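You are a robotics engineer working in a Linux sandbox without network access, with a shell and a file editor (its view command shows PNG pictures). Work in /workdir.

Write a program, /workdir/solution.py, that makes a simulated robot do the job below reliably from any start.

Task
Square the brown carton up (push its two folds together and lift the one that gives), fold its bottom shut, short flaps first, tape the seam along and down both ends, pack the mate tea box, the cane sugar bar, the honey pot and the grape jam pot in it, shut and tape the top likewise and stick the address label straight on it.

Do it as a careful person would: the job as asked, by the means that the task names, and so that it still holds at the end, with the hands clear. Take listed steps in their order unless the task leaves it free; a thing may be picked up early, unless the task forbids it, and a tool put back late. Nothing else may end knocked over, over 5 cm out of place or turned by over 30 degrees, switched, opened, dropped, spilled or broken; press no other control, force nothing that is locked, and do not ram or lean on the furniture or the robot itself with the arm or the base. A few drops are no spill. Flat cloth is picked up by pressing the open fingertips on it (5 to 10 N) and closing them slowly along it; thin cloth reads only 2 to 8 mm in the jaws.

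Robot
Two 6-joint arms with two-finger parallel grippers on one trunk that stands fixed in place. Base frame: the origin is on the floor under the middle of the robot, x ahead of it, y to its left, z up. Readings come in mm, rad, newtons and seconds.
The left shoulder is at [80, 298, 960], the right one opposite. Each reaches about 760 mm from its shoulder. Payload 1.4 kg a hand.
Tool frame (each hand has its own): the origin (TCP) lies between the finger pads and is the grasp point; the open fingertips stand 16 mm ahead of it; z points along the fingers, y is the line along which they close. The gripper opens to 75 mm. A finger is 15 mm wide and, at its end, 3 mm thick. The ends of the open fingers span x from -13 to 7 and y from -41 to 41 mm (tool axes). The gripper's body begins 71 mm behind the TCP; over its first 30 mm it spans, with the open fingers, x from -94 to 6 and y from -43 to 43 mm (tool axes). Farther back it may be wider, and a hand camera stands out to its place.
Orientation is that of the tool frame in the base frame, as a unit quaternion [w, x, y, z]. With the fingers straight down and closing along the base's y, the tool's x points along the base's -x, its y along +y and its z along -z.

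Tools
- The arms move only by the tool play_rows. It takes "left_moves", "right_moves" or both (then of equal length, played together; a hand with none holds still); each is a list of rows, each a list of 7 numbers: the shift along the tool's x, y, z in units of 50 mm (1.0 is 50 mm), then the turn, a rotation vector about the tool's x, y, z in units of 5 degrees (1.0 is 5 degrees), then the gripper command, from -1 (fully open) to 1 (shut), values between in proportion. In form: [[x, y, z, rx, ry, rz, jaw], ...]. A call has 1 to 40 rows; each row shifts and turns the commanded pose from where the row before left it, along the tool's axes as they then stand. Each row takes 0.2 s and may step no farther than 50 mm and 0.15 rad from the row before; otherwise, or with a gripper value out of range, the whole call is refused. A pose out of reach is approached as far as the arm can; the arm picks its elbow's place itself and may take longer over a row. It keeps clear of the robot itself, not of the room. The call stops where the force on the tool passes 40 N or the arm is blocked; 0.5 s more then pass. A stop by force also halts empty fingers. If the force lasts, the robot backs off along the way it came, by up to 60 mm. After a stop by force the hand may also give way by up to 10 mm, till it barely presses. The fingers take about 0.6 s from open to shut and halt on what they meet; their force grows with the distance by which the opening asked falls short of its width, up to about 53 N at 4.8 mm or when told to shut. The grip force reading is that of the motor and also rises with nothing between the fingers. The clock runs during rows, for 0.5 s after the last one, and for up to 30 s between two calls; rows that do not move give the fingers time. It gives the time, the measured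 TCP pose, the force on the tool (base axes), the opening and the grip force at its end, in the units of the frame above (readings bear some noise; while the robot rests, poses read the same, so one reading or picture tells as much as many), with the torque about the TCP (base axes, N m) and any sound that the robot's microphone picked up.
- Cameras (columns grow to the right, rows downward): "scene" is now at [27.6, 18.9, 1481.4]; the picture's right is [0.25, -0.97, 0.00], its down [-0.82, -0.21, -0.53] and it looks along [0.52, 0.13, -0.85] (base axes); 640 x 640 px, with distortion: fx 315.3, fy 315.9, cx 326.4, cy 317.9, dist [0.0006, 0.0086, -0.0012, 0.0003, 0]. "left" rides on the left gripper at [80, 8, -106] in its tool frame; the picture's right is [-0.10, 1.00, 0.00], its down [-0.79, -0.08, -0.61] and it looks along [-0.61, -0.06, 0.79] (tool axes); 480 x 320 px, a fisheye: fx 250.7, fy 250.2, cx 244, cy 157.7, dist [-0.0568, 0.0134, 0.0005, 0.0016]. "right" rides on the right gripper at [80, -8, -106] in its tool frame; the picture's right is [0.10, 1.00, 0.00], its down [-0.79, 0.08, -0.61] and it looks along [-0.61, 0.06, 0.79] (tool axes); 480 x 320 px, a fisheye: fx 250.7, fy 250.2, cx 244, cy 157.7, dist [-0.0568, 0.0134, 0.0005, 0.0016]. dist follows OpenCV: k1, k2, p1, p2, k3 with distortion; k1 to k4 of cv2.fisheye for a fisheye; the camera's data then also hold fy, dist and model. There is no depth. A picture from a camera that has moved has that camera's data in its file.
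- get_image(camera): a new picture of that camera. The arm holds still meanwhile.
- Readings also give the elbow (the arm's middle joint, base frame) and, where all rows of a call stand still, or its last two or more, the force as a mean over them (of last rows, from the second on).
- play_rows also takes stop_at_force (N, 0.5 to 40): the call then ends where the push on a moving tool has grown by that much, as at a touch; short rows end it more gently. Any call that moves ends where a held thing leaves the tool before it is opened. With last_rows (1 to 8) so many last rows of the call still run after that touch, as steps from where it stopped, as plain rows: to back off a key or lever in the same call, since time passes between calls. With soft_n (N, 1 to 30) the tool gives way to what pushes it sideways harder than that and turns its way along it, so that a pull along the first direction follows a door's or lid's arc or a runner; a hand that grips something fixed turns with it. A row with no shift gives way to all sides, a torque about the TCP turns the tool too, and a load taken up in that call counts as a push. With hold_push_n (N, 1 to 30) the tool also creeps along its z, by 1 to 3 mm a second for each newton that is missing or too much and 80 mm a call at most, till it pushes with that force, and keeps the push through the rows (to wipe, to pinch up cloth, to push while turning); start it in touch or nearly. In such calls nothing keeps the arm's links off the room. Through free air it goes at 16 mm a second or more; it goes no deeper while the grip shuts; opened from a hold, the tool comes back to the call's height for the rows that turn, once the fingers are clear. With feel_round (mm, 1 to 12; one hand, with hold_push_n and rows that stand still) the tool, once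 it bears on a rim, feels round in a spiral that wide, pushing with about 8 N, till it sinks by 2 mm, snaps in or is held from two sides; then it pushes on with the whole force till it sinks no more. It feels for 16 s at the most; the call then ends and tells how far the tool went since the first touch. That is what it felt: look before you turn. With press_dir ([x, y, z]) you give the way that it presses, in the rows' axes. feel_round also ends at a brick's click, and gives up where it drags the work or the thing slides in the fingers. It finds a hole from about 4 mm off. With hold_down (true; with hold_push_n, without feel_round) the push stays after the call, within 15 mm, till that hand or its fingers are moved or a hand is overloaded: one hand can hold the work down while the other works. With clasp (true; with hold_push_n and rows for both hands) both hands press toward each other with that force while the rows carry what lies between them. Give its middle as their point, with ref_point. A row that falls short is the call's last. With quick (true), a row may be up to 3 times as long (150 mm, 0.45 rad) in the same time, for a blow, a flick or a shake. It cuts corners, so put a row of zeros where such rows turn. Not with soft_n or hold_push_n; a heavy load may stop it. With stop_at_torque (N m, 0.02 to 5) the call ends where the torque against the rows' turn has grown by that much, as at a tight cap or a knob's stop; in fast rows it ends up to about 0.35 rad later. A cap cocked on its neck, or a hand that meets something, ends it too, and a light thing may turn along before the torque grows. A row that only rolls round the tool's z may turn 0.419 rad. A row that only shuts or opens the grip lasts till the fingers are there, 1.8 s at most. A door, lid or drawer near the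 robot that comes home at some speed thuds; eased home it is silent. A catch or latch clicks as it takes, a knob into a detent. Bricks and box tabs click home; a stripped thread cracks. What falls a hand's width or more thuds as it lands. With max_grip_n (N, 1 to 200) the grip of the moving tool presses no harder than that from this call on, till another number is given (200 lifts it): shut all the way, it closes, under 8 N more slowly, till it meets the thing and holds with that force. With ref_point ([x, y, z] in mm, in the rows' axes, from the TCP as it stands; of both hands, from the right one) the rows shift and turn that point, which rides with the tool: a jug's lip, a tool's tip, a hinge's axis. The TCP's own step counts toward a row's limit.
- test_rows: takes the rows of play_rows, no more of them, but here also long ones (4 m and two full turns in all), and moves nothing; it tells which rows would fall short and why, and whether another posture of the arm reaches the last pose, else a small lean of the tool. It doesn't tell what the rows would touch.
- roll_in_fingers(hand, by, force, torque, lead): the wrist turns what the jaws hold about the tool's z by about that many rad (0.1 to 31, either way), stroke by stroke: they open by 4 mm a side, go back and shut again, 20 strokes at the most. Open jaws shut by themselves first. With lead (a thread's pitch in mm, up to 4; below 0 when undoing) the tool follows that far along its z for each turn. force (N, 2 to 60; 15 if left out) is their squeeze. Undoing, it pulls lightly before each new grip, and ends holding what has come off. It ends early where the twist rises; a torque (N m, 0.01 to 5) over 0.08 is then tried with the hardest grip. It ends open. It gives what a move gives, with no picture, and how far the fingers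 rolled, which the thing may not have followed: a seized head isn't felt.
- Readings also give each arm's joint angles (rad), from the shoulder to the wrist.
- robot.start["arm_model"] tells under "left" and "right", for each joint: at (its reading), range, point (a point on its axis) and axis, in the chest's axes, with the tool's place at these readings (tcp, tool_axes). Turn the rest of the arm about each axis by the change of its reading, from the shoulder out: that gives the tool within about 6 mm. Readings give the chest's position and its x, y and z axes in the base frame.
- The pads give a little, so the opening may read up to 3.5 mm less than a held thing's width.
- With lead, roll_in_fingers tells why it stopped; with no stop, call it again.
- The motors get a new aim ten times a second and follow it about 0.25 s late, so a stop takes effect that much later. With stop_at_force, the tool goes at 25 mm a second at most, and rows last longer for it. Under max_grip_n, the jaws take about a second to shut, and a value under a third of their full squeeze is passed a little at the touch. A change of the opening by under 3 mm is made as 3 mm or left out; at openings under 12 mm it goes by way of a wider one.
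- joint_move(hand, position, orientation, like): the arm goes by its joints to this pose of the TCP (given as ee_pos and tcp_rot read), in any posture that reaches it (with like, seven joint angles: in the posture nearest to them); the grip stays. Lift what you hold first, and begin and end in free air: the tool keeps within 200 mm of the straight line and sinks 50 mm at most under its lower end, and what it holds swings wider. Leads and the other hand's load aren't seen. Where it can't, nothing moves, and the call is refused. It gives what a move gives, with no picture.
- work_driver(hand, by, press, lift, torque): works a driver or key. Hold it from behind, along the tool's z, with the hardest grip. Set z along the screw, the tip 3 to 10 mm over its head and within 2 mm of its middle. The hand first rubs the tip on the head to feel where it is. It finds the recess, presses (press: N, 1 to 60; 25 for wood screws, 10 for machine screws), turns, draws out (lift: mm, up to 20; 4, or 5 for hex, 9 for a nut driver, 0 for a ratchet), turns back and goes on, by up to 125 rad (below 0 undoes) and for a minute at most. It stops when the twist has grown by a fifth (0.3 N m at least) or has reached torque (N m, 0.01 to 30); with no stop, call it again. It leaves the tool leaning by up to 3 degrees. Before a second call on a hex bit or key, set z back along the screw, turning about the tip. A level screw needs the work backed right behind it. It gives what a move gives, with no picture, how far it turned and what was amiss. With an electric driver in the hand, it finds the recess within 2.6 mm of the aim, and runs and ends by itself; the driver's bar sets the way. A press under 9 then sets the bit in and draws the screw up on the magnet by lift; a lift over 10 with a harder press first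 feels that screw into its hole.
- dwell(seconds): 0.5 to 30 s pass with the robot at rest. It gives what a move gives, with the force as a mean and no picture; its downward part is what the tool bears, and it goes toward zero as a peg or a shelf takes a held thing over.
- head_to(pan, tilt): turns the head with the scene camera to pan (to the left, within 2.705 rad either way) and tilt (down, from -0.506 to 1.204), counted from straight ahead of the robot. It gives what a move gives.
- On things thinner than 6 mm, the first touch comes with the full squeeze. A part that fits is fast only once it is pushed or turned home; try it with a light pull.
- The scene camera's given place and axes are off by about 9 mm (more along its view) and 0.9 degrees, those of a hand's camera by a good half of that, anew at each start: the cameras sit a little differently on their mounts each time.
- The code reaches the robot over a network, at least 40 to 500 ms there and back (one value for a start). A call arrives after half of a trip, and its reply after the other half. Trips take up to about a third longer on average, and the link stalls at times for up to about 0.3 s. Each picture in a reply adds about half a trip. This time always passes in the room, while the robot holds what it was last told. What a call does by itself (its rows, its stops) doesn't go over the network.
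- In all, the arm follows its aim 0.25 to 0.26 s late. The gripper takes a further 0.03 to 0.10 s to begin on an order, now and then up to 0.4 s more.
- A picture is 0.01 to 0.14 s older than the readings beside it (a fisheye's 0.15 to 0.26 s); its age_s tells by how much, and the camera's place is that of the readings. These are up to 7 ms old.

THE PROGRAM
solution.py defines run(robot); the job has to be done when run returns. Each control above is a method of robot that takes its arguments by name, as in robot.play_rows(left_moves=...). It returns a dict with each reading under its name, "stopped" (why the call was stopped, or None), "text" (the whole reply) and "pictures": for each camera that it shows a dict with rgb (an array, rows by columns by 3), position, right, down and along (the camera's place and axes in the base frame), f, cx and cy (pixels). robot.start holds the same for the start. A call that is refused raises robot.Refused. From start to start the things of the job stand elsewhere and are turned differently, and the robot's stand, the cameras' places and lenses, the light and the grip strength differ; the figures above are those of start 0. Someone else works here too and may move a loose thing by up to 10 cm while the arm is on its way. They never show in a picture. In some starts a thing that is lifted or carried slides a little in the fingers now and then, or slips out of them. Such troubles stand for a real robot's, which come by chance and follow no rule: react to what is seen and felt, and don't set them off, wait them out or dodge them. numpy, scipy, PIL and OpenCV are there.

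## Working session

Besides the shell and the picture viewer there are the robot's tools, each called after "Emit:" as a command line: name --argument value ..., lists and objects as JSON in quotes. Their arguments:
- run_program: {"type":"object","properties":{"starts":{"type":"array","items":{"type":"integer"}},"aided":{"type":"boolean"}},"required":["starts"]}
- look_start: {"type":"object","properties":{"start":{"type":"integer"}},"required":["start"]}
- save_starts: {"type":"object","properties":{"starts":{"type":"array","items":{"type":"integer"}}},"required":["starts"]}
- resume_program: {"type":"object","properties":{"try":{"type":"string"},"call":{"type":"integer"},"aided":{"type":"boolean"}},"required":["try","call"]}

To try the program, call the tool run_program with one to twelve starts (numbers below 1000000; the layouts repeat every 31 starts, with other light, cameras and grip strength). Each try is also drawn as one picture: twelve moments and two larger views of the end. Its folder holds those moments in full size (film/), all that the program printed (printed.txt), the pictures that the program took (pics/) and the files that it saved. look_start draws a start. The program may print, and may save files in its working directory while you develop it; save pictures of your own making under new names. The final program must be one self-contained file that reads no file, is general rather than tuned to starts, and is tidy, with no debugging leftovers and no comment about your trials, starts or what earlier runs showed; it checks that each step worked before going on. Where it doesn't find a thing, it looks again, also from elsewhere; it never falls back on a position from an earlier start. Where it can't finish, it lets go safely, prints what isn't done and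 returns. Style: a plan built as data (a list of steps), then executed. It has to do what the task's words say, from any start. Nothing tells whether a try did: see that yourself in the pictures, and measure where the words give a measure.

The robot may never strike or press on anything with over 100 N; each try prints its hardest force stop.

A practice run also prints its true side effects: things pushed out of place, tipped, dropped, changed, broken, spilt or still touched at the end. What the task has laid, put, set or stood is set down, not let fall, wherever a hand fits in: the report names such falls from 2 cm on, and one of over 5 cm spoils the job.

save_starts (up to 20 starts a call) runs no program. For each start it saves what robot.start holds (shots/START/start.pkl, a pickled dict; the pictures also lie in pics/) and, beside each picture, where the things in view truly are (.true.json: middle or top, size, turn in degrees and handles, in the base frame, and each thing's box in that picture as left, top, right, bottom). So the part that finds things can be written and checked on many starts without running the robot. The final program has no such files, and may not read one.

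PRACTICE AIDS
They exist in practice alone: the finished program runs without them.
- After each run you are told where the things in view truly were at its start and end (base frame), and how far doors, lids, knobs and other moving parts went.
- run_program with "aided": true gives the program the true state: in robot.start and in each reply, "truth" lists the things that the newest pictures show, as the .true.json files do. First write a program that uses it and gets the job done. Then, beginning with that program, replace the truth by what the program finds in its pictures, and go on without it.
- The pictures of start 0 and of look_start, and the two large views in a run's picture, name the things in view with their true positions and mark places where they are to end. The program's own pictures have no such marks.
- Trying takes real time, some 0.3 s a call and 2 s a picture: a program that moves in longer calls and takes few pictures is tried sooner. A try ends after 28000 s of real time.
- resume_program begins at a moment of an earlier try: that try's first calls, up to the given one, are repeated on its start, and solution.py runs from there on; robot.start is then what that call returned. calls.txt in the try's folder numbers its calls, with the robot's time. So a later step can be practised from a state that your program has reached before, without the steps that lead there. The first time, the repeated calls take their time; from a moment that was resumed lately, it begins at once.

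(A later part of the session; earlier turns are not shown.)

Emit:
run_program --starts '[125,127,130,132,134,137,138,140,142,145,146,126]' --aided true

```text
start 125: the program ran to its end; ended at 1381 s after 643 calls; force stops 0; side effects: none; picture: runs/117_start125/film.png
truly, at the start (base frame, mm): brown carton middle [438.0, -12.0, 742.0], turned -93.0 degrees; mate tea box middle [411.0, 175.0, 761.0], turned 154.0 degrees; brown carton inside top [393.0, -9.0, 818.0], turned -93.0 degrees; cane sugar bar middle [467.0, 360.0, 758.0], turned -156.0 degrees; honey pot middle [390.0, -347.0, 763.0], turned -122.0 degrees; grape jam pot middle [509.0, -345.0, 763.0], turned 87.0 degrees; address label middle [577.0, 238.0, 815.0], turned -81.0 degrees; brown carton back bottom flap middle [340.0, -156.0, 751.0], turned to 0.0 degrees (shut 90.0, open 0.0); brown carton front bottom flap middle [349.0, -7.0, 742.0], turned to 0.0 degrees (shut 90.0, open 0.0); brown carton back wall middle [429.0, -162.0, 751.0], turned to 178.0 degrees (shut 90.0, open 0.0); brown carton left bottom flap middle [355.0, 28.0, 748.0], turned to 0.0 degrees (shut 90.0, open 0.0); brown carton left wall middle [440.0, 23.0, 748.0], turned to 2.0 degrees (shut 90.0, open 0.0); brown carton back top flap middle [518.0, -167.0, 751.0], turned to 0.0 degrees (shut 90.0, open 0.0); brown carton front top flap middle [527.0, -17.0, 742.0], turned to 0.0 degrees (shut 90.0, open 0.0); brown carton left top flap middle [525.0, 18.0, 748.0], turned to 0.0 degrees (shut 90.0, open 0.0); leaflet middle [736.0, -135.0, 873.0], turned -101.0 degrees
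truly, at the end (base frame, mm): brown carton middle [408.0, -105.0, 792.0], turned 145.0 degrees; cane sugar bar middle [478.0, -101.0, 765.0], turned 144.0 degrees; address label middle [461.0, -18.0, 845.0], turned -125.0 degrees; red tape gun middle [504.0, -469.0, 769.0], turned 1.0 degrees; brown carton front top flap middle [430.0, -74.0, 843.0], turned to 90.0 degrees (shut 90.0, open 0.0)
truly, parts that move: brown carton back bottom flap turns from 90 (shut) to 0 (open) degrees: 0 at the start, -3.4 to 90.3 on the way, 90 at the end; brown carton front bottom flap turns from 90 (shut) to 0 (open) degrees: 0 at the start, -1.5 to 90.3 on the way, 90 at the end; brown carton back wall turns from 90 (shut) to 0 (open) degrees: 178 at the start, 45 to 178 on the way, 90.9 at the end; brown carton left bottom flap turns from 90 (shut) to 0 (open) degrees: 0 at the start, -0.4 to 142.8 on the way, 89.7 at the end; brown carton left wall turns from 90 (shut) to 0 (open) degrees: 2 at the start, 2 to 135 on the way, 89.1 at the end; brown carton back top flap turns from 90 (shut) to 0 (open) degrees: 0 at the start, -2.1 to 90.3 on the way, 89.9 at the end; brown carton front top flap turns from 90 (shut) to 0 (open) degrees: 0 at the start, -1.4 to 90.3 on the way, 90 at the end; brown carton left top flap turns from 90 (shut) to 0 (open) degrees: 0 at the start, -1.6 to 129.2 on the way, 89.9 at the end

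start 127: the program ran to its end; ended at 1622 s after 675 calls; force stops 0; side effects: none; picture: runs/117_start127/film.png
truly, at the start (base frame, mm): mate tea box middle [409.0, 334.0, 761.0], turned -157.0 degrees; brown carton inside top [445.0, 98.0, 818.0], turned -108.0 degrees; cane sugar bar middle [422.0, 521.0, 758.0], turned -105.0 degrees; honey pot middle [410.0, -232.0, 763.0], turned 86.0 degrees; grape jam pot middle [624.0, -195.0, 763.0], turned -119.0 degrees; address label middle [520.0, 316.0, 815.0], turned -97.0 degrees; brown carton left bottom flap middle [417.0, 144.0, 748.0], turned to 0.0 degrees (shut 90.0, open 0.0); brown carton back bottom flap middle [357.0, -31.0, 751.0], turned to 0.0 degrees (shut 90.0, open 0.0); brown carton front bottom flap middle [402.0, 112.0, 742.0], turned to 0.0 degrees (shut 90.0, open 0.0); brown carton back wall middle [442.0, -58.0, 751.0], turned to 178.0 degrees (shut 90.0, open 0.0); label feeder middle [546.0, 313.0, 777.0], turned -97.0 degrees; brown carton left wall middle [498.0, 118.0, 748.0], turned to 2.0 degrees (shut 90.0, open 0.0); brown carton back top flap middle [526.0, -85.0, 751.0], turned to 0.0 degrees (shut 90.0, open 0.0); brown carton left top flap middle [579.0, 93.0, 748.0], turned to 0.0 degrees (shut 90.0, open 0.0); brown carton front top flap middle [572.0, 58.0, 742.0], turned to 0.0 degrees (shut 90.0, open 0.0)
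truly, at the end (base frame, mm): brown carton middle [410.0, -83.0, 792.0], turned 151.0 degrees; brown carton inside top [447.0, -16.0, 748.0], turned 151.0 degrees; cane sugar bar middle [482.0, -68.0, 765.0], turned 152.0 degrees; address label middle [455.0, 8.0, 845.0], turned -118.0 degrees; red tape gun middle [498.0, -364.0, 769.0], turned 1.0 degrees; label feeder middle [546.0, 313.0, 777.0], turned -97.0 degrees
truly, parts that move: brown carton left bottom flap turns from 90 (shut) to 0 (open) degrees: 0 at the start, 0 to 142.6 on the way, 89.7 at the end; brown carton back bottom flap turns from 90 (shut) to 0 (open) degrees: 0 at the start, -4.6 to 90.3 on the way, 90 at the end; brown carton front bottom flap turns from 90 (shut) to 0 (open) degrees: 0 at the start, -10.6 to 90.3 on the way, 90.1 at the end; brown carton back wall turns from 90 (shut) to 0 (open) degrees: 178 at the start, 45 to 178 on the way, 90.1 at the end; brown carton left wall turns from 90 (shut) to 0 (open) degrees: 2 at the start, 2 to 135 on the way, 90 at the end; brown carton back top flap turns from 90 (shut) to 0 (open) degrees: 0 at the start, -1.2 to 90.3 on the way, 89.9 at the end; brown carton left top flap turns from 90 (shut) to 0 (open) degrees: 0 at the start, -1.6 to 123.9 on the way, 90 at the end; brown carton front top flap turns from 90 (shut) to 0 (open) degrees: 0 at the start, -1.7 to 90.3 on the way, 90 at the end
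Trouble lay the tape gun ready stopped in row 4 (right hand): the held thing left the tool; the commanded pose is now the measured one
Trouble make room for the work the honey is not where it was

start 130: the program ran to its end; ended at 1668 s after 840 calls; force stops 0; side effects: none; picture: runs/117_start130/film.png
truly, at the start (base frame, mm): mate tea box middle [436.0, 352.0, 761.0], turned -58.0 degrees; brown carton inside top [408.0, 165.0, 818.0], turned -91.0 degrees; cane sugar bar middle [571.0, 371.0, 758.0], turned -83.0 degrees; honey pot middle [400.0, -154.0, 763.0], turned 12.0 degrees; grape jam pot middle [570.0, -195.0, 763.0], turned 174.0 degrees; address label middle [695.0, 328.0, 815.0], turned -89.0 degrees; brown carton back bottom flap middle [362.0, 15.0, 751.0], turned to 0.0 degrees (shut 90.0, open 0.0); brown carton left bottom flap middle [368.0, 200.0, 748.0], turned to 0.0 degrees (shut 90.0, open 0.0); brown carton front bottom flap middle [364.0, 165.0, 742.0], turned to 0.0 degrees (shut 90.0, open 0.0); brown carton left wall middle [453.0, 199.0, 748.0], turned to 2.0 degrees (shut 90.0, open 0.0); brown carton back wall middle [450.0, 14.0, 751.0], turned to 178.0 degrees (shut 90.0, open 0.0); brown carton left top flap middle [538.0, 198.0, 748.0], turned to 0.0 degrees (shut 90.0, open 0.0); brown carton back top flap middle [539.0, 13.0, 751.0], turned to 0.0 degrees (shut 90.0, open 0.0); brown carton front top flap middle [541.0, 163.0, 742.0], turned to 0.0 degrees (shut 90.0, open 0.0); red tape gun middle [553.0, -316.0, 769.0], turned 2.0 degrees
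truly, at the end (base frame, mm): brown carton middle [413.0, -90.0, 792.0], turned 153.0 degrees; brown carton inside top [448.0, -22.0, 748.0], turned 153.0 degrees; cane sugar bar middle [485.0, -69.0, 765.0], turned 151.0 degrees; address label middle [453.0, 1.0, 845.0], turned -118.0 degrees; red tape gun middle [551.0, -317.0, 769.0], turned 1.0 degrees
truly, parts that move: brown carton back bottom flap turns from 90 (shut) to 0 (open) degrees: 0 at the start, -4.6 to 90.3 on the way, 90 at the end; brown carton left bottom flap turns from 90 (shut) to 0 (open) degrees: 0 at the start, -1 to 134.6 on the way, 89.7 at the end; brown carton front bottom flap turns from 90 (shut) to 0 (open) degrees: 0 at the start, -5.6 to 90.3 on the way, 90.1 at the end; brown carton left wall turns from 90 (shut) to 0 (open) degrees: 2 at the start, 2 to 135 on the way, 89.4 at the end; brown carton back wall turns from 90 (shut) to 0 (open) degrees: 178 at the start, 45 to 178 on the way, 90.6 at the end; brown carton left top flap turns from 90 (shut) to 0 (open) degrees: 0 at the start, -1.4 to 129.4 on the way, 89.7 at the end; brown carton back top flap turns from 90 (shut) to 0 (open) degrees: 0 at the start, -1 to 90.2 on the way, 89.7 at the end; brown carton front top flap turns from 90 (shut) to 0 (open) degrees: 0 at the start, -2.5 to 90.3 on the way, 89.9 at the end
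Trouble stick the label on the label is not on the carton
Trouble stick the label on the label is not on the carton
Trouble stick the label on the label is not on the carton

start 132: the program ran to its end; ended at 1489 s after 681 calls; force stops 0; side effects: none; picture: runs/117_start132/film.png
truly, at the start (base frame, mm): brown carton middle [480.0, -55.0, 742.0], turned -90.0 degrees; mate tea box middle [357.0, 211.0, 761.0], turned 78.0 degrees; brown carton inside top [435.0, -55.0, 818.0], turned -90.0 degrees; cane sugar bar middle [467.0, 302.0, 758.0], turned -64.0 degrees; honey pot middle [345.0, -399.0, 763.0], turned 40.0 degrees; grape jam pot middle [521.0, -390.0, 763.0], turned 67.0 degrees; address label middle [565.0, 160.0, 815.0], turned -90.0 degrees; brown carton back bottom flap middle [391.0, -205.0, 751.0], turned to 0.0 degrees (shut 90.0, open 0.0); brown carton front bottom flap middle [391.0, -55.0, 742.0], turned to 0.0 degrees (shut 90.0, open 0.0); brown carton left bottom flap middle [395.0, -20.0, 748.0], turned to 0.0 degrees (shut 90.0, open 0.0); brown carton back wall middle [480.0, -205.0, 751.0], turned to 178.0 degrees (shut 90.0, open 0.0); brown carton left wall middle [480.0, -20.0, 748.0], turned to 2.0 degrees (shut 90.0, open 0.0); brown carton back top flap middle [569.0, -205.0, 751.0], turned to 0.0 degrees (shut 90.0, open 0.0); brown carton front top flap middle [569.0, -55.0, 742.0], turned to 0.0 degrees (shut 90.0, open 0.0); brown carton left top flap middle [565.0, -20.0, 748.0], turned to 0.0 degrees (shut 90.0, open 0.0)
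truly, at the end (base frame, mm): brown carton middle [430.0, -92.0, 792.0], turned 143.0 degrees; cane sugar bar middle [505.0, -87.0, 765.0], turned -38.0 degrees; address label middle [461.0, 3.0, 845.0], turned -118.0 degrees; red tape gun middle [505.0, -522.0, 769.0], turned 0.0 degrees
truly, parts that move: brown carton back bottom flap turns from 90 (shut) to 0 (open) degrees: 0 at the start, -2.3 to 90.3 on the way, 90 at the end; brown carton front bottom flap turns from 90 (shut) to 0 (open) degrees: 0 at the start, -2.3 to 90.3 on the way, 90.1 at the end; brown carton left bottom flap turns from 90 (shut) to 0 (open) degrees: 0 at the start, -3.2 to 144.1 on the way, 89.7 at the end; brown carton back wall turns from 90 (shut) to 0 (open) degrees: 178 at the start, 45 to 178 on the way, 90.8 at the end; brown carton left wall turns from 90 (shut) to 0 (open) degrees: 2 at the start, 2 to 135 on the way, 89.2 at the end; brown carton back top flap turns from 90 (shut) to 0 (open) degrees: 0 at the start, -1.3 to 90.3 on the way, 89.9 at the end; brown carton front top flap turns from 90 (shut) to 0 (open) degrees: 0 at the start, -1.6 to 90.3 on the way, 90 at the end; brown carton left top flap turns from 90 (shut) to 0 (open) degrees: 0 at the start, -1.4 to 126.2 on the way, 89.7 at the end
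Trouble tape the top stopped in row 7 (right hand): the held thing left the tool; the commanded pose is now the measured one

start 134: the program ran to its end; ended at 1304 s after 574 calls; force stops 0; side effects: none; picture: runs/117_start134/film.png
truly, at the start (base frame, mm): mate tea box middle [492.0, 473.0, 761.0], turned 149.0 degrees; brown carton inside top [472.0, 30.0, 818.0], turned -89.0 degrees; cane sugar bar middle [453.0, 306.0, 758.0], turned -35.0 degrees; honey pot middle [399.0, -278.0, 763.0], turned -11.0 degrees; grape jam pot middle [507.0, -296.0, 763.0], turned 139.0 degrees; address label middle [599.0, 282.0, 815.0], turned -73.0 degrees; brown carton back bottom flap middle [430.0, -121.0, 751.0], turned to 0.0 degrees (shut 90.0, open 0.0); brown carton front bottom flap middle [428.0, 29.0, 742.0], turned to 0.0 degrees (shut 90.0, open 0.0); brown carton left bottom flap middle [431.0, 64.0, 748.0], turned to 0.0 degrees (shut 90.0, open 0.0); brown carton back wall middle [519.0, -120.0, 751.0], turned to 178.0 degrees (shut 90.0, open 0.0); brown carton left wall middle [516.0, 65.0, 748.0], turned to 2.0 degrees (shut 90.0, open 0.0); label feeder middle [624.0, 290.0, 777.0], turned -73.0 degrees; brown carton left top flap middle [601.0, 66.0, 748.0], turned to 0.0 degrees (shut 90.0, open 0.0); brown carton back top flap middle [608.0, -119.0, 751.0], turned to 0.0 degrees (shut 90.0, open 0.0)
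truly, at the end (base frame, mm): brown carton middle [404.0, -102.0, 792.0], turned 143.0 degrees; brown carton inside top [450.0, -41.0, 748.0], turned 143.0 degrees; cane sugar bar middle [471.0, -96.0, 765.0], turned -38.0 degrees; address label middle [462.0, -21.0, 846.0], turned -127.0 degrees; red tape gun middle [503.0, -414.0, 769.0], turned 2.0 degrees
truly, parts that move: brown carton back bottom flap turns from 90 (shut) to 0 (open) degrees: 0 at the start, -3.9 to 90.3 on the way, 90 at the end; brown carton front bottom flap turns from 90 (shut) to 0 (open) degrees: 0 at the start, -12.3 to 90.3 on the way, 90 at the end; brown carton left bottom flap turns from 90 (shut) to 0 (open) degrees: 0 at the start, 0 to 141.2 on the way, 89.7 at the end; brown carton back wall turns from 90 (shut) to 0 (open) degrees: 178 at the start, 45 to 178 on the way, 90.3 at the end; brown carton left wall turns from 90 (shut) to 0 (open) degrees: 2 at the start, 2 to 135 on the way, 89.7 at the end; brown carton left top flap turns from 90 (shut) to 0 (open) degrees: 0 at the start, -1.6 to 124.6 on the way, 89.8 at the end; brown carton back top flap turns from 90 (shut) to 0 (open) degrees: 0 at the start, -0.5 to 90.3 on the way, 90.1 at the end; brown carton front top flap turns from 90 (shut) to 0 (open) degrees: 0 at the start, -1.5 to 90.3 on the way, 90.1 at the end
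Trouble stick the label on a pose was out of reach
Trouble stick the label on the carton is not to be seen as it should stand
Trouble stick the label on the carton is not to be seen as it should stand
Trouble stick the label on the carton is not to be seen as it should stand
Trouble stick the label on the carton is not to be seen as it should stand

start 137: the program ran to its end; ended at 1546 s after 668 calls; force stops 1, the hardest at 40 N; side effects: none; picture: runs/117_start137/film.png
truly, at the start (base frame, mm): brown carton middle [398.0, -43.0, 742.0], turned 5.0 degrees; mate tea box middle [384.0, 538.0, 761.0], turned 137.0 degrees; brown carton inside top [401.0, -87.0, 818.0], turned 5.0 degrees; cane sugar bar middle [446.0, 395.0, 758.0], turned 134.0 degrees; honey pot middle [386.0, -247.0, 763.0], turned 178.0 degrees; grape jam pot middle [498.0, -239.0, 763.0], turned 57.0 degrees; address label middle [405.0, 239.0, 815.0], turned -112.0 degrees; label feeder middle [430.0, 229.0, 777.0], turned -112.0 degrees; brown carton left wall middle [363.0, -45.0, 748.0], turned to 2.0 degrees (shut 90.0, open 0.0); brown carton left bottom flap middle [369.0, -130.0, 748.0], turned to 0.0 degrees (shut 90.0, open 0.0); brown carton front bottom flap middle [405.0, -131.0, 742.0], turned to 0.0 degrees (shut 90.0, open 0.0); brown carton left top flap middle [356.0, 39.0, 748.0], turned to 0.0 degrees (shut 90.0, open 0.0); brown carton front top flap middle [391.0, 46.0, 742.0], turned to 0.0 degrees (shut 90.0, open 0.0); brown carton back wall middle [547.0, -31.0, 751.0], turned to 178.0 degrees (shut 90.0, open 0.0); brown carton back bottom flap middle [554.0, -119.0, 751.0], turned to 0.0 degrees (shut 90.0, open 0.0); brown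 carton back top flap middle [540.0, 58.0, 751.0], turned to 0.0 degrees (shut 90.0, open 0.0)
truly, at the end (base frame, mm): brown carton middle [401.0, -105.0, 792.0], turned 144.0 degrees; cane sugar bar middle [473.0, -96.0, 765.0], turned 144.0 degrees; address label middle [461.0, -19.0, 845.0], turned -125.0 degrees; red tape gun middle [455.0, -373.0, 769.0], turned 1.0 degrees; label feeder middle [430.0, 229.0, 777.0], turned -112.0 degrees
truly, parts that move: brown carton left wall turns from 90 (shut) to 0 (open) degrees: 2 at the start, 2 to 135 on the way, 89.4 at the end; brown carton left bottom flap turns from 90 (shut) to 0 (open) degrees: 0 at the start, -0.2 to 141.8 on the way, 89.7 at the end; brown carton front bottom flap turns from 90 (shut) to 0 (open) degrees: 0 at the start, -1.5 to 90.3 on the way, 90 at the end; brown carton left top flap turns from 90 (shut) to 0 (open) degrees: 0 at the start, -1.2 to 122.6 on the way, 89.9 at the end; brown carton front top flap turns from 90 (shut) to 0 (open) degrees: 0 at the start, -12.9 to 90.3 on the way, 90 at the end; brown carton back wall turns from 90 (shut) to 0 (open) degrees: 178 at the start, 45 to 178 on the way, 90.6 at the end; brown carton back bottom flap turns from 90 (shut) to 0 (open) degrees: 0 at the start, -1.8 to 90.3 on the way, 90 at the end; brown carton back top flap turns from 90 (shut) to 0 (open) degrees: 0 at the start, -0.9 to 90.3 on the way, 89.9 at the end
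Trouble square the carton up stopped in row 7 (left hand): the force on the tool passed its limit at 40 N (the readings are from after the stop); the commanded pose is now the measured one
Trouble fold the top shut a long flap stands open

start 138: the program ran to its end; ended at 1461 s after 697 calls; force stops 0; side effects: none; picture: runs/117_start138/film.png
truly, at the start (base frame, mm): mate tea box middle [429.0, 305.0, 761.0], turned -50.0 degrees; brown carton inside top [431.0, 97.0, 818.0], turned -77.0 degrees; cane sugar bar middle [533.0, 362.0, 758.0], turned -68.0 degrees; honey pot middle [482.0, -218.0, 763.0], turned 106.0 degrees; grape jam pot middle [691.0, -245.0, 763.0], turned 94.0 degrees; address label middle [632.0, 295.0, 815.0], turned -94.0 degrees; brown carton left bottom flap middle [384.0, 122.0, 748.0], turned to 0.0 degrees (shut 90.0, open 0.0); brown carton front bottom flap middle [388.0, 87.0, 742.0], turned to 0.0 degrees (shut 90.0, open 0.0); brown carton left wall middle [466.0, 142.0, 748.0], turned to 2.0 degrees (shut 90.0, open 0.0); brown carton left top flap middle [549.0, 161.0, 748.0], turned to 0.0 degrees (shut 90.0, open 0.0); brown carton front top flap middle [561.0, 128.0, 742.0], turned to 0.0 degrees (shut 90.0, open 0.0); red tape gun middle [554.0, -366.0, 769.0], turned 2.0 degrees; brown carton back bottom flap middle [422.0, -59.0, 751.0], turned to 0.0 degrees (shut 90.0, open 0.0); brown carton back wall middle [509.0, -38.0, 751.0], turned to 178.0 degrees (shut 90.0, open 0.0); label feeder middle [658.0, 293.0, 777.0], turned -94.0 degrees; brown carton right bottom flap middle [434.0, -92.0, 744.0], turned to -0.0 degrees (shut 90.0, open 0.0)
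truly, at the end (base frame, mm): brown carton middle [409.0, -80.0, 792.0], turned 148.0 degrees; brown carton inside top [449.0, -15.0, 748.0], turned 148.0 degrees; cane sugar bar middle [483.0, -68.0, 765.0], turned -33.0 degrees; grape jam pot middle [433.0, 36.0, 770.0], turned -144.0 degrees; address label middle [459.0, 8.0, 845.0], turned -120.0 degrees; red tape gun middle [552.0, -362.0, 769.0], turned 0.0 degrees
truly, parts that move: brown carton left bottom flap turns from 90 (shut) to 0 (open) degrees: 0 at the start, -0.8 to 143.6 on the way, 89.7 at the end; brown carton front bottom flap turns from 90 (shut) to 0 (open) degrees: 0 at the start, -1.5 to 90.3 on the way, 90 at the end; brown carton left wall turns from 90 (shut) to 0 (open) degrees: 2 at the start, 2 to 135 on the way, 89.3 at the end; brown carton left top flap turns from 90 (shut) to 0 (open) degrees: 0 at the start, -2.3 to 125.7 on the way, 89.7 at the end; brown carton front top flap turns from 90 (shut) to 0 (open) degrees: 0 at the start, -1.9 to 90.3 on the way, 90 at the end; brown carton back bottom flap turns from 90 (shut) to 0 (open) degrees: 0 at the start, -1.7 to 90.3 on the way, 90 at the end; brown carton back wall turns from 90 (shut) to 0 (open) degrees: 178 at the start, 45 to 178 on the way, 90.7 at the end; brown carton right bottom flap turns from 90 (shut) to 0 (open) degrees: -0 at the start, -1.6 to 136.8 on the way, 89.7 at the end
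Trouble pack the honey the honey is not where it was
Trouble pack the honey the honey is not where it was

start 140: the program ran to its end; ended at 1285 s after 608 calls; force stops 0; side effects: none; picture: runs/117_start140/film.png
truly, at the start (base frame, mm): mate tea box middle [393.0, 307.0, 761.0], turned 4.0 degrees; brown carton inside top [456.0, 31.0, 818.0], turned -84.0 degrees; cane sugar bar middle [452.0, 404.0, 758.0], turned -55.0 degrees; honey pot middle [343.0, -178.0, 763.0], turned -179.0 degrees; grape jam pot middle [435.0, -295.0, 763.0], turned -150.0 degrees; address label middle [664.0, 235.0, 815.0], turned -56.0 degrees; brown carton left bottom flap middle [412.0, 61.0, 748.0], turned to 0.0 degrees (shut 90.0, open 0.0); brown carton front bottom flap middle [412.0, 26.0, 742.0], turned to 0.0 degrees (shut 90.0, open 0.0); brown carton back bottom flap middle [429.0, -123.0, 751.0], turned to 0.0 degrees (shut 90.0, open 0.0); brown carton left wall middle [496.0, 70.0, 748.0], turned to 2.0 degrees (shut 90.0, open 0.0); brown carton left top flap middle [581.0, 80.0, 748.0], turned to 0.0 degrees (shut 90.0, open 0.0); brown carton back wall middle [517.0, -113.0, 751.0], turned to 178.0 degrees (shut 90.0, open 0.0); brown carton front top flap middle [589.0, 45.0, 742.0], turned to 0.0 degrees (shut 90.0, open 0.0); label feeder middle [686.0, 250.0, 777.0], turned -56.0 degrees; brown carton back top flap middle [605.0, -103.0, 751.0], turned to 0.0 degrees (shut 90.0, open 0.0)
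truly, at the end (base frame, mm): brown carton middle [407.0, -103.0, 792.0], turned 146.0 degrees; brown carton inside top [450.0, -39.0, 748.0], turned 146.0 degrees; cane sugar bar middle [478.0, -92.0, 765.0], turned -35.0 degrees; address label middle [462.0, -15.0, 845.0], turned -123.0 degrees; red tape gun middle [500.0, -414.0, 769.0], turned 1.0 degrees
truly, parts that move: brown carton left bottom flap turns from 90 (shut) to 0 (open) degrees: 0 at the start, 0 to 143.5 on the way, 89.7 at the end; brown carton front bottom flap turns from 90 (shut) to 0 (open) degrees: 0 at the start, -1.5 to 90.3 on the way, 90 at the end; brown carton back bottom flap turns from 90 (shut) to 0 (open) degrees: 0 at the start, -2.8 to 90.2 on the way, 90 at the end; brown carton left wall turns from 90 (shut) to 0 (open) degrees: 2 at the start, 2 to 135 on the way, 89.4 at the end; brown carton left top flap turns from 90 (shut) to 0 (open) degrees: 0 at the start, -2.9 to 129.2 on the way, 89.7 at the end; brown carton back wall turns from 90 (shut) to 0 (open) degrees: 178 at the start, 45 to 178 on the way, 90.6 at the end; brown carton front top flap turns from 90 (shut) to 0 (open) degrees: 0 at the start, -1.6 to 90.3 on the way, 90 at the end; brown carton back top flap turns from 90 (shut) to 0 (open) degrees: 0 at the start, -1.4 to 90.2 on the way, 89.9 at the end

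start 142: the program ran to its end; ended at 1479 s after 641 calls; force stops 0; side effects: none; picture: runs/117_start142/film.png
truly, at the start (base frame, mm): mate tea box middle [368.0, 413.0, 761.0], turned 55.0 degrees; brown carton inside top [412.0, 178.0, 818.0], turned -99.0 degrees; cane sugar bar middle [474.0, 560.0, 758.0], turned -158.0 degrees; honey pot middle [388.0, -126.0, 763.0], turned -10.0 degrees; grape jam pot middle [629.0, -157.0, 763.0], turned 8.0 degrees; address label middle [633.0, 309.0, 815.0], turned -58.0 degrees; brown carton back bottom flap middle [346.0, 36.0, 751.0], turned to 0.0 degrees (shut 90.0, open 0.0); brown carton left bottom flap middle [378.0, 219.0, 748.0], turned to 0.0 degrees (shut 90.0, open 0.0); brown carton front bottom flap middle [369.0, 184.0, 742.0], turned to 0.0 degrees (shut 90.0, open 0.0); brown carton back wall middle [434.0, 23.0, 751.0], turned to 178.0 degrees (shut 90.0, open 0.0); brown carton left wall middle [462.0, 206.0, 748.0], turned to 2.0 degrees (shut 90.0, open 0.0); brown carton back top flap middle [521.0, 9.0, 751.0], turned to 0.0 degrees (shut 90.0, open 0.0); brown carton left top flap middle [546.0, 193.0, 748.0], turned to 0.0 degrees (shut 90.0, open 0.0); brown carton front top flap middle [544.0, 157.0, 742.0], turned to 0.0 degrees (shut 90.0, open 0.0); label feeder middle [655.0, 323.0, 777.0], turned -58.0 degrees
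truly, at the end (base frame, mm): brown carton middle [413.0, -87.0, 792.0], turned 152.0 degrees; brown carton inside top [449.0, -19.0, 748.0], turned 152.0 degrees; cane sugar bar middle [483.0, -70.0, 765.0], turned 151.0 degrees; address label middle [456.0, 6.0, 845.0], turned -117.0 degrees; red tape gun middle [499.0, -318.0, 769.0], turned 1.0 degrees
truly, parts that move: brown carton back bottom flap turns from 90 (shut) to 0 (open) degrees: 0 at the start, -4.8 to 90.3 on the way, 90 at the end; brown carton left bottom flap turns from 90 (shut) to 0 (open) degrees: 0 at the start, -2.2 to 137.5 on the way, 89.7 at the end; brown carton front bottom flap turns from 90 (shut) to 0 (open) degrees: 0 at the start, -9.7 to 90.3 on the way, 90 at the end; brown carton back wall turns from 90 (shut) to 0 (open) degrees: 178 at the start, 45 to 178 on the way, 89.7 at the end; brown carton left wall turns from 90 (shut) to 0 (open) degrees: 2 at the start, 2 to 135 on the way, 90.3 at the end; brown carton back top flap turns from 90 (shut) to 0 (open) degrees: 0 at the start, -1 to 90.3 on the way, 89.8 at the end; brown carton left top flap turns from 90 (shut) to 0 (open) degrees: 0 at the start, -2.5 to 127.6 on the way, 90 at the end; brown carton front top flap turns from 90 (shut) to 0 (open) degrees: 0 at the start, -1.9 to 90.3 on the way, 90 at the end

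start 145: the program ran to its end; ended at 1454 s after 619 calls; force stops 0; side effects: none; picture: runs/117_start145/film.png
truly, at the start (base frame, mm): brown carton middle [431.0, -28.0, 742.0], turned -80.0 degrees; mate tea box middle [493.0, 368.0, 761.0], turned 69.0 degrees; brown carton inside top [387.0, -36.0, 818.0], turned -80.0 degrees; cane sugar bar middle [397.0, 202.0, 758.0], turned -101.0 degrees; honey pot middle [364.0, -349.0, 763.0], turned 75.0 degrees; grape jam pot middle [554.0, -342.0, 763.0], turned -118.0 degrees; address label middle [558.0, 197.0, 815.0], turned -83.0 degrees; brown carton left wall middle [425.0, 6.0, 748.0], turned to 2.0 degrees (shut 90.0, open 0.0); brown carton left bottom flap middle [342.0, -8.0, 748.0], turned to 0.0 degrees (shut 90.0, open 0.0); brown carton back bottom flap middle [369.0, -191.0, 751.0], turned to 0.0 degrees (shut 90.0, open 0.0); label feeder middle [584.0, 200.0, 777.0], turned -83.0 degrees; brown carton front bottom flap middle [344.0, -43.0, 742.0], turned to 0.0 degrees (shut 90.0, open 0.0); brown carton left top flap middle [509.0, 21.0, 748.0], turned to 0.0 degrees (shut 90.0, open 0.0); brown carton back wall middle [457.0, -176.0, 751.0], turned to 178.0 degrees (shut 90.0, open 0.0); brown carton front top flap middle [519.0, -13.0, 742.0], turned to 0.0 degrees (shut 90.0, open 0.0); brown carton back top flap middle [544.0, -161.0, 751.0], turned to 0.0 degrees (shut 90.0, open 0.0)
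truly, at the end (base frame, mm): brown carton middle [409.0, -85.0, 792.0], turned 151.0 degrees; brown carton inside top [446.0, -18.0, 748.0], turned 151.0 degrees; cane sugar bar middle [482.0, -69.0, 765.0], turned 152.0 degrees; address label middle [457.0, 7.0, 845.0], turned -119.0 degrees; red tape gun middle [505.0, -469.0, 769.0], turned 1.0 degrees
truly, parts that move: brown carton left wall turns from 90 (shut) to 0 (open) degrees: 2 at the start, 2 to 135 on the way, 89.3 at the end; brown carton left bottom flap turns from 90 (shut) to 0 (open) degrees: 0 at the start, -0.4 to 141.1 on the way, 89.8 at the end; brown carton back bottom flap turns from 90 (shut) to 0 (open) degrees: 0 at the start, -1.7 to 90.2 on the way, 90 at the end; brown carton front bottom flap turns from 90 (shut) to 0 (open) degrees: 0 at the start, -1.7 to 90.3 on the way, 90 at the end; brown carton left top flap turns from 90 (shut) to 0 (open) degrees: 0 at the start, -2.1 to 127.7 on the way, 89.7 at the end; brown carton back wall turns from 90 (shut) to 0 (open) degrees: 178 at the start, 45 to 178 on the way, 90.7 at the end; brown carton front top flap turns from 90 (shut) to 0 (open) degrees: 0 at the start, -0.9 to 90.3 on the way, 90 at the end; brown carton back top flap turns from 90 (shut) to 0 (open) degrees: 0 at the start, -2.2 to 90.2 on the way, 89.8 at the end

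start 146: the program ran to its end; ended at 1337 s after 560 calls; force stops 0; side effects: none; picture: runs/117_start146/film.png
truly, at the start (base frame, mm): mate tea box middle [398.0, 176.0, 761.0], turned -141.0 degrees; brown carton inside top [494.0, -1.0, 818.0], turned -119.0 degrees; cane sugar bar middle [526.0, 342.0, 758.0], turned -47.0 degrees; honey pot middle [386.0, -330.0, 763.0], turned 79.0 degrees; grape jam pot middle [526.0, -347.0, 763.0], turned -152.0 degrees; address label middle [636.0, 203.0, 815.0], turned -92.0 degrees; brown carton back bottom flap middle [383.0, -111.0, 751.0], turned to 0.0 degrees (shut 90.0, open 0.0); brown carton back wall middle [461.0, -154.0, 751.0], turned to 178.0 degrees (shut 90.0, open 0.0); brown carton left bottom flap middle [475.0, 49.0, 748.0], turned to 0.0 degrees (shut 90.0, open 0.0); brown carton front bottom flap middle [455.0, 20.0, 742.0], turned to 0.0 degrees (shut 90.0, open 0.0); brown carton back top flap middle [539.0, -196.0, 751.0], turned to 0.0 degrees (shut 90.0, open 0.0); brown carton left wall middle [550.0, 8.0, 748.0], turned to 2.0 degrees (shut 90.0, open 0.0); label feeder middle [662.0, 202.0, 777.0], turned -92.0 degrees; brown carton front top flap middle [611.0, -65.0, 742.0], turned to 0.0 degrees (shut 90.0, open 0.0); brown carton left top flap middle [624.0, -32.0, 748.0], turned to 0.0 degrees (shut 90.0, open 0.0)
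truly, at the end (base frame, mm): brown carton middle [372.0, -81.0, 792.0], turned 131.0 degrees; mate tea box middle [494.0, -43.0, 768.0], turned 125.0 degrees; brown carton inside top [430.0, -31.0, 748.0], turned 131.0 degrees; cane sugar bar middle [443.0, -90.0, 765.0], turned -49.0 degrees; address label middle [636.0, 203.0, 815.0], turned -92.0 degrees; red tape gun middle [525.0, -532.0, 769.0], turned 41.0 degrees; brown carton front top flap middle [371.0, -82.0, 881.0], turned to -1.4 degrees (shut 90.0, open 0.0)
truly, parts that move: brown carton back bottom flap turns from 90 (shut) to 0 (open) degrees: 0 at the start, -4.8 to 90.3 on the way, 90 at the end; brown carton back wall turns from 90 (shut) to 0 (open) degrees: 178 at the start, 45 to 178 on the way, 90 at the end; brown carton left bottom flap turns from 90 (shut) to 0 (open) degrees: 0 at the start, -0.6 to 142.7 on the way, 89.7 at the end; brown carton front bottom flap turns from 90 (shut) to 0 (open) degrees: 0 at the start, -10.8 to 90.3 on the way, 90 at the end; brown carton back top flap turns from 90 (shut) to 0 (open) degrees: 0 at the start, -1.6 to 67.6 on the way, 34.7 at the end; brown carton left wall turns from 90 (shut) to 0 (open) degrees: 2 at the start, 2 to 135 on the way, 89.9 at the end; brown carton front top flap turns from 90 (shut) to 0 (open) degrees: 0 at the start, -12.8 to 8.1 on the way, -1.4 at the end; brown carton left top flap turns from 90 (shut) to 0 (open) degrees: 0 at the start, -1.5 to 120.8 on the way, 85.3 at the end
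Trouble fold the bottom shut a long flap stands open
Trouble fold the top shut a long flap stands open
Trouble fold the top shut a long flap stands open
Trouble fold the top shut a long flap stands open
Trouble fold the top shut a long flap stands open
Trouble fold the top shut a long flap stands open

start 126: the program ran to its end; ended at 1318 s after 636 calls; force stops 0; side effects: none; picture: runs/117_start126/film.png
truly, at the start (base frame, mm): brown carton middle [409.0, 89.0, 742.0], turned -66.0 degrees; mate tea box middle [329.0, 490.0, 761.0], turned -87.0 degrees; brown carton inside top [368.0, 71.0, 818.0], turned -66.0 degrees; cane sugar bar middle [512.0, 492.0, 758.0], turned -74.0 degrees; honey pot middle [553.0, -250.0, 763.0], turned -73.0 degrees; grape jam pot middle [368.0, -206.0, 763.0], turned 76.0 degrees; address label middle [400.0, 320.0, 815.0], turned -93.0 degrees; label feeder middle [426.0, 319.0, 777.0], turned -93.0 degrees; brown carton back bottom flap middle [389.0, -84.0, 751.0], turned to 0.0 degrees (shut 90.0, open 0.0); brown carton front bottom flap middle [328.0, 53.0, 742.0], turned to 0.0 degrees (shut 90.0, open 0.0); brown carton left bottom flap middle [317.0, 86.0, 748.0], turned to 0.0 degrees (shut 90.0, open 0.0); brown carton left wall middle [395.0, 121.0, 748.0], turned to 2.0 degrees (shut 90.0, open 0.0); brown carton left top flap middle [472.0, 156.0, 748.0], turned to 0.0 degrees (shut 90.0, open 0.0); brown carton back wall middle [470.0, -48.0, 751.0], turned to 178.0 degrees (shut 90.0, open 0.0); brown carton front top flap middle [490.0, 126.0, 742.0], turned to 0.0 degrees (shut 90.0, open 0.0); brown carton back top flap middle [551.0, -11.0, 751.0], turned to 0.0 degrees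 (shut 90.0, open 0.0)
truly, at the end (base frame, mm): brown carton middle [416.0, -86.0, 792.0], turned 152.0 degrees; cane sugar bar middle [486.0, -67.0, 765.0], turned 151.0 degrees; address label middle [462.0, 8.0, 845.0], turned -116.0 degrees; label feeder middle [426.0, 319.0, 777.0], turned -93.0 degrees; red tape gun middle [451.0, -369.0, 769.0], turned 2.0 degrees
truly, parts that move: brown carton back bottom flap turns from 90 (shut) to 0 (open) degrees: 0 at the start, -2.8 to 90.3 on the way, 90 at the end; brown carton front bottom flap turns from 90 (shut) to 0 (open) degrees: 0 at the start, -1.7 to 90.3 on the way, 90 at the end; brown carton left bottom flap turns from 90 (shut) to 0 (open) degrees: 0 at the start, -0.1 to 144.4 on the way, 89.7 at the end; brown carton left wall turns from 90 (shut) to 0 (open) degrees: 2 at the start, 2 to 135 on the way, 89.4 at the end; brown carton left top flap turns from 90 (shut) to 0 (open) degrees: 0 at the start, -2.2 to 126 on the way, 89.9 at the end; brown carton back wall turns from 90 (shut) to 0 (open) degrees: 178 at the start, 45 to 178 on the way, 90.6 at the end; brown carton front top flap turns from 90 (shut) to 0 (open) degrees: 0 at the start, -1.5 to 90.3 on the way, 90 at the end; brown carton back top flap turns from 90 (shut) to 0 (open) degrees: 0 at the start, -0.5 to 90.3 on the way, 89.9 at the end
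Trouble pack the tea the tea is not where it was
```

```bash
cd /workdir; for d in runs/117_*; do echo == $d; grep -h "TROUBLE\|CRASH\|GAVE\|FINISHED\|thud\|HELD\|SHORT" $d/out.txt|cut -c1-190; grep " lab0" $d/out.txt|tail -1|cut -c1-50; done
```

```text
== runs/117_start125
#564 HELD -2.7 0.71
FINISHED
#638 lab0 [-6 25] yaw 0 tilt 0 z[0 0] C[452 -42] 1
== runs/117_start126
#285 TROUBLE pack the tea: the tea is not where it was [('pack', 2744), ('pack', 2463), ('take_goods', 2409), ('confirm', 1901)]
#556 HELD 0.0 0.61
FINISHED
#631 lab0 [-3 27] yaw 2 tilt 0 z[0 0] C[452 -18] 1
== runs/117_start127
#37 TROUBLE lay the tape gun ready: stopped in row 4 (right hand): the held thing left the tool; the commanded pose is now the measured one [('travel', 558), ('_p', 2786), ('play', 470), ('s
#63 TROUBLE make room for the work: the honey is not where it was [('clear_away', 2455), ('park_goods', 2441), ('take_goods', 2409), ('confirm', 1901)]
#599 HELD -1.3 0.56
FINISHED
#670 lab0 [-5 24] yaw 1 tilt 0 z[0 0] C[447 -16] 1
== runs/117_start130
#595 HELD 0.0 0.00
#632 TROUBLE stick the label on: the label is not on the carton [('succeeds', 2755), ('stick_label', 2524), ('find_label_on_carton', 2478)]
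#654 HELD 0.0 0.00
#692 TROUBLE stick the label on: the label is not on the carton [('succeeds', 2755), ('stick_label', 2524), ('find_label_on_carton', 2478)]
#712 HELD 0.0 0.00
#749 TROUBLE stick the label on: the label is not on the carton [('succeeds', 2755), ('stick_label', 2524), ('find_label_on_carton', 2478)]
#765 HELD -2.0 0.71
FINISHED
#835 lab0 [-6 22] yaw -1 tilt 0 z[0 1] C[448 -21] 
== runs/117_start132
#483 TROUBLE tape the top: stopped in row 7 (right hand): the held thing left the tool; the commanded pose is now the measured one [('travel', 558), ('_p', 2786), ('play', 470), ('send', 507
#608 HELD -0.7 0.68
FINISHED
#676 lab0 [-32  18] yaw 9 tilt 0 z[0 0] C[476 -31]
== runs/117_start134
#528 HELD -2.1 0.65
#561 SHORT right row 17 (row 17: the arm would meet the other arm; short by 4.0 mm and 0.0 rad)
#561 TROUBLE stick the label on: a pose was out of reach [('stick_label', 2521), ('_p', 2786), ('play', 470), ('send', 507)]
#567 SHORT right row 4 (row 4: the arm would meet the other arm; short by 9.0 mm and 0.0 rad)
#571 TROUBLE stick the label on: the carton is not to be seen as it should stand [('take_stock_again', 2597), ('look_at_carton', 1875), ('_c', 2718), ('carton', 1257)]
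#572 TROUBLE stick the label on: the carton is not to be seen as it should stand [('take_stock_again', 2597), ('look_at_carton', 1875), ('_c', 2718), ('carton', 1257)]
#573 TROUBLE stick the label on: the carton is not to be seen as it should stand [('take_stock_again', 2597), ('look_at_carton', 1875), ('_c', 2718), ('carton', 1257)]
#574 TROUBLE stick the label on: the carton is not to be seen as it should stand [('take_stock_again', 2597), ('look_at_carton', 1875), ('_c', 2718), ('carton', 1257)]
GAVE UP stick the label on
#559 lab0 [-1 22] yaw 0 tilt 0 z[0 17] C[450 -41] 
== runs/117_start137
#93 TROUBLE square the carton up: stopped in row 7 (left hand): the force on the tool passed its limit at 40 N (the readings are from after the stop); the commanded pose is now the measured 
#465 TROUBLE fold the top shut: a long flap stands open [('succeeds', 2755), ('fold_long_flaps', 2144)]
#596 HELD -0.8 0.66
FINISHED
#663 lab0 [-2 28] yaw 1 tilt 0 z[0 0] C[446 -43] 1
== runs/117_start138
#389 TROUBLE pack the honey: the honey is not where it was [('pack', 2744), ('pack', 2463), ('take_goods', 2409), ('confirm', 1901)]
#400 TROUBLE pack the honey: the honey is not where it was [('pack', 2744), ('pack', 2463), ('take_goods', 2409), ('confirm', 1901)]
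#620 HELD -3.1 0.70
FINISHED
#692 lab0 [-5 25] yaw 2 tilt 0 z[0 0] C[450 -16] 1
== runs/117_start140
#528 HELD -0.8 0.67
FINISHED
#603 lab0 [-3 26] yaw 1 tilt 0 z[0 0] C[450 -39] 1
== runs/117_start142
#559 HELD -2.8 0.66
FINISHED
#636 lab0 [-6 25] yaw 1 tilt 0 z[0 1] C[449 -19] 1
== runs/117_start145
#535 HELD -1.6 0.71
FINISHED
#614 lab0 [-3 27] yaw 0 tilt 0 z[0 1] C[446 -18] 1
== runs/117_start146
#203 TROUBLE fold the bottom shut: a long flap stands open [('succeeds', 2755), ('fold_long_flaps', 2144)]
#484 TROUBLE fold the top shut: a long flap stands open [('succeeds', 2755), ('fold_long_flaps', 2144)]
#503 TROUBLE fold the top shut: a long flap stands open [('succeeds', 2755), ('fold_long_flaps', 2144)]
#522 TROUBLE fold the top shut: a long flap stands open [('succeeds', 2755), ('fold_long_flaps', 2144)]
#541 TROUBLE fold the top shut: a long flap stands open [('succeeds', 2755), ('fold_long_flaps', 2144)]
#560 TROUBLE fold the top shut: a long flap stands open [('succeeds', 2755), ('fold_long_flaps', 2144)]
GAVE UP fold the top shut
```

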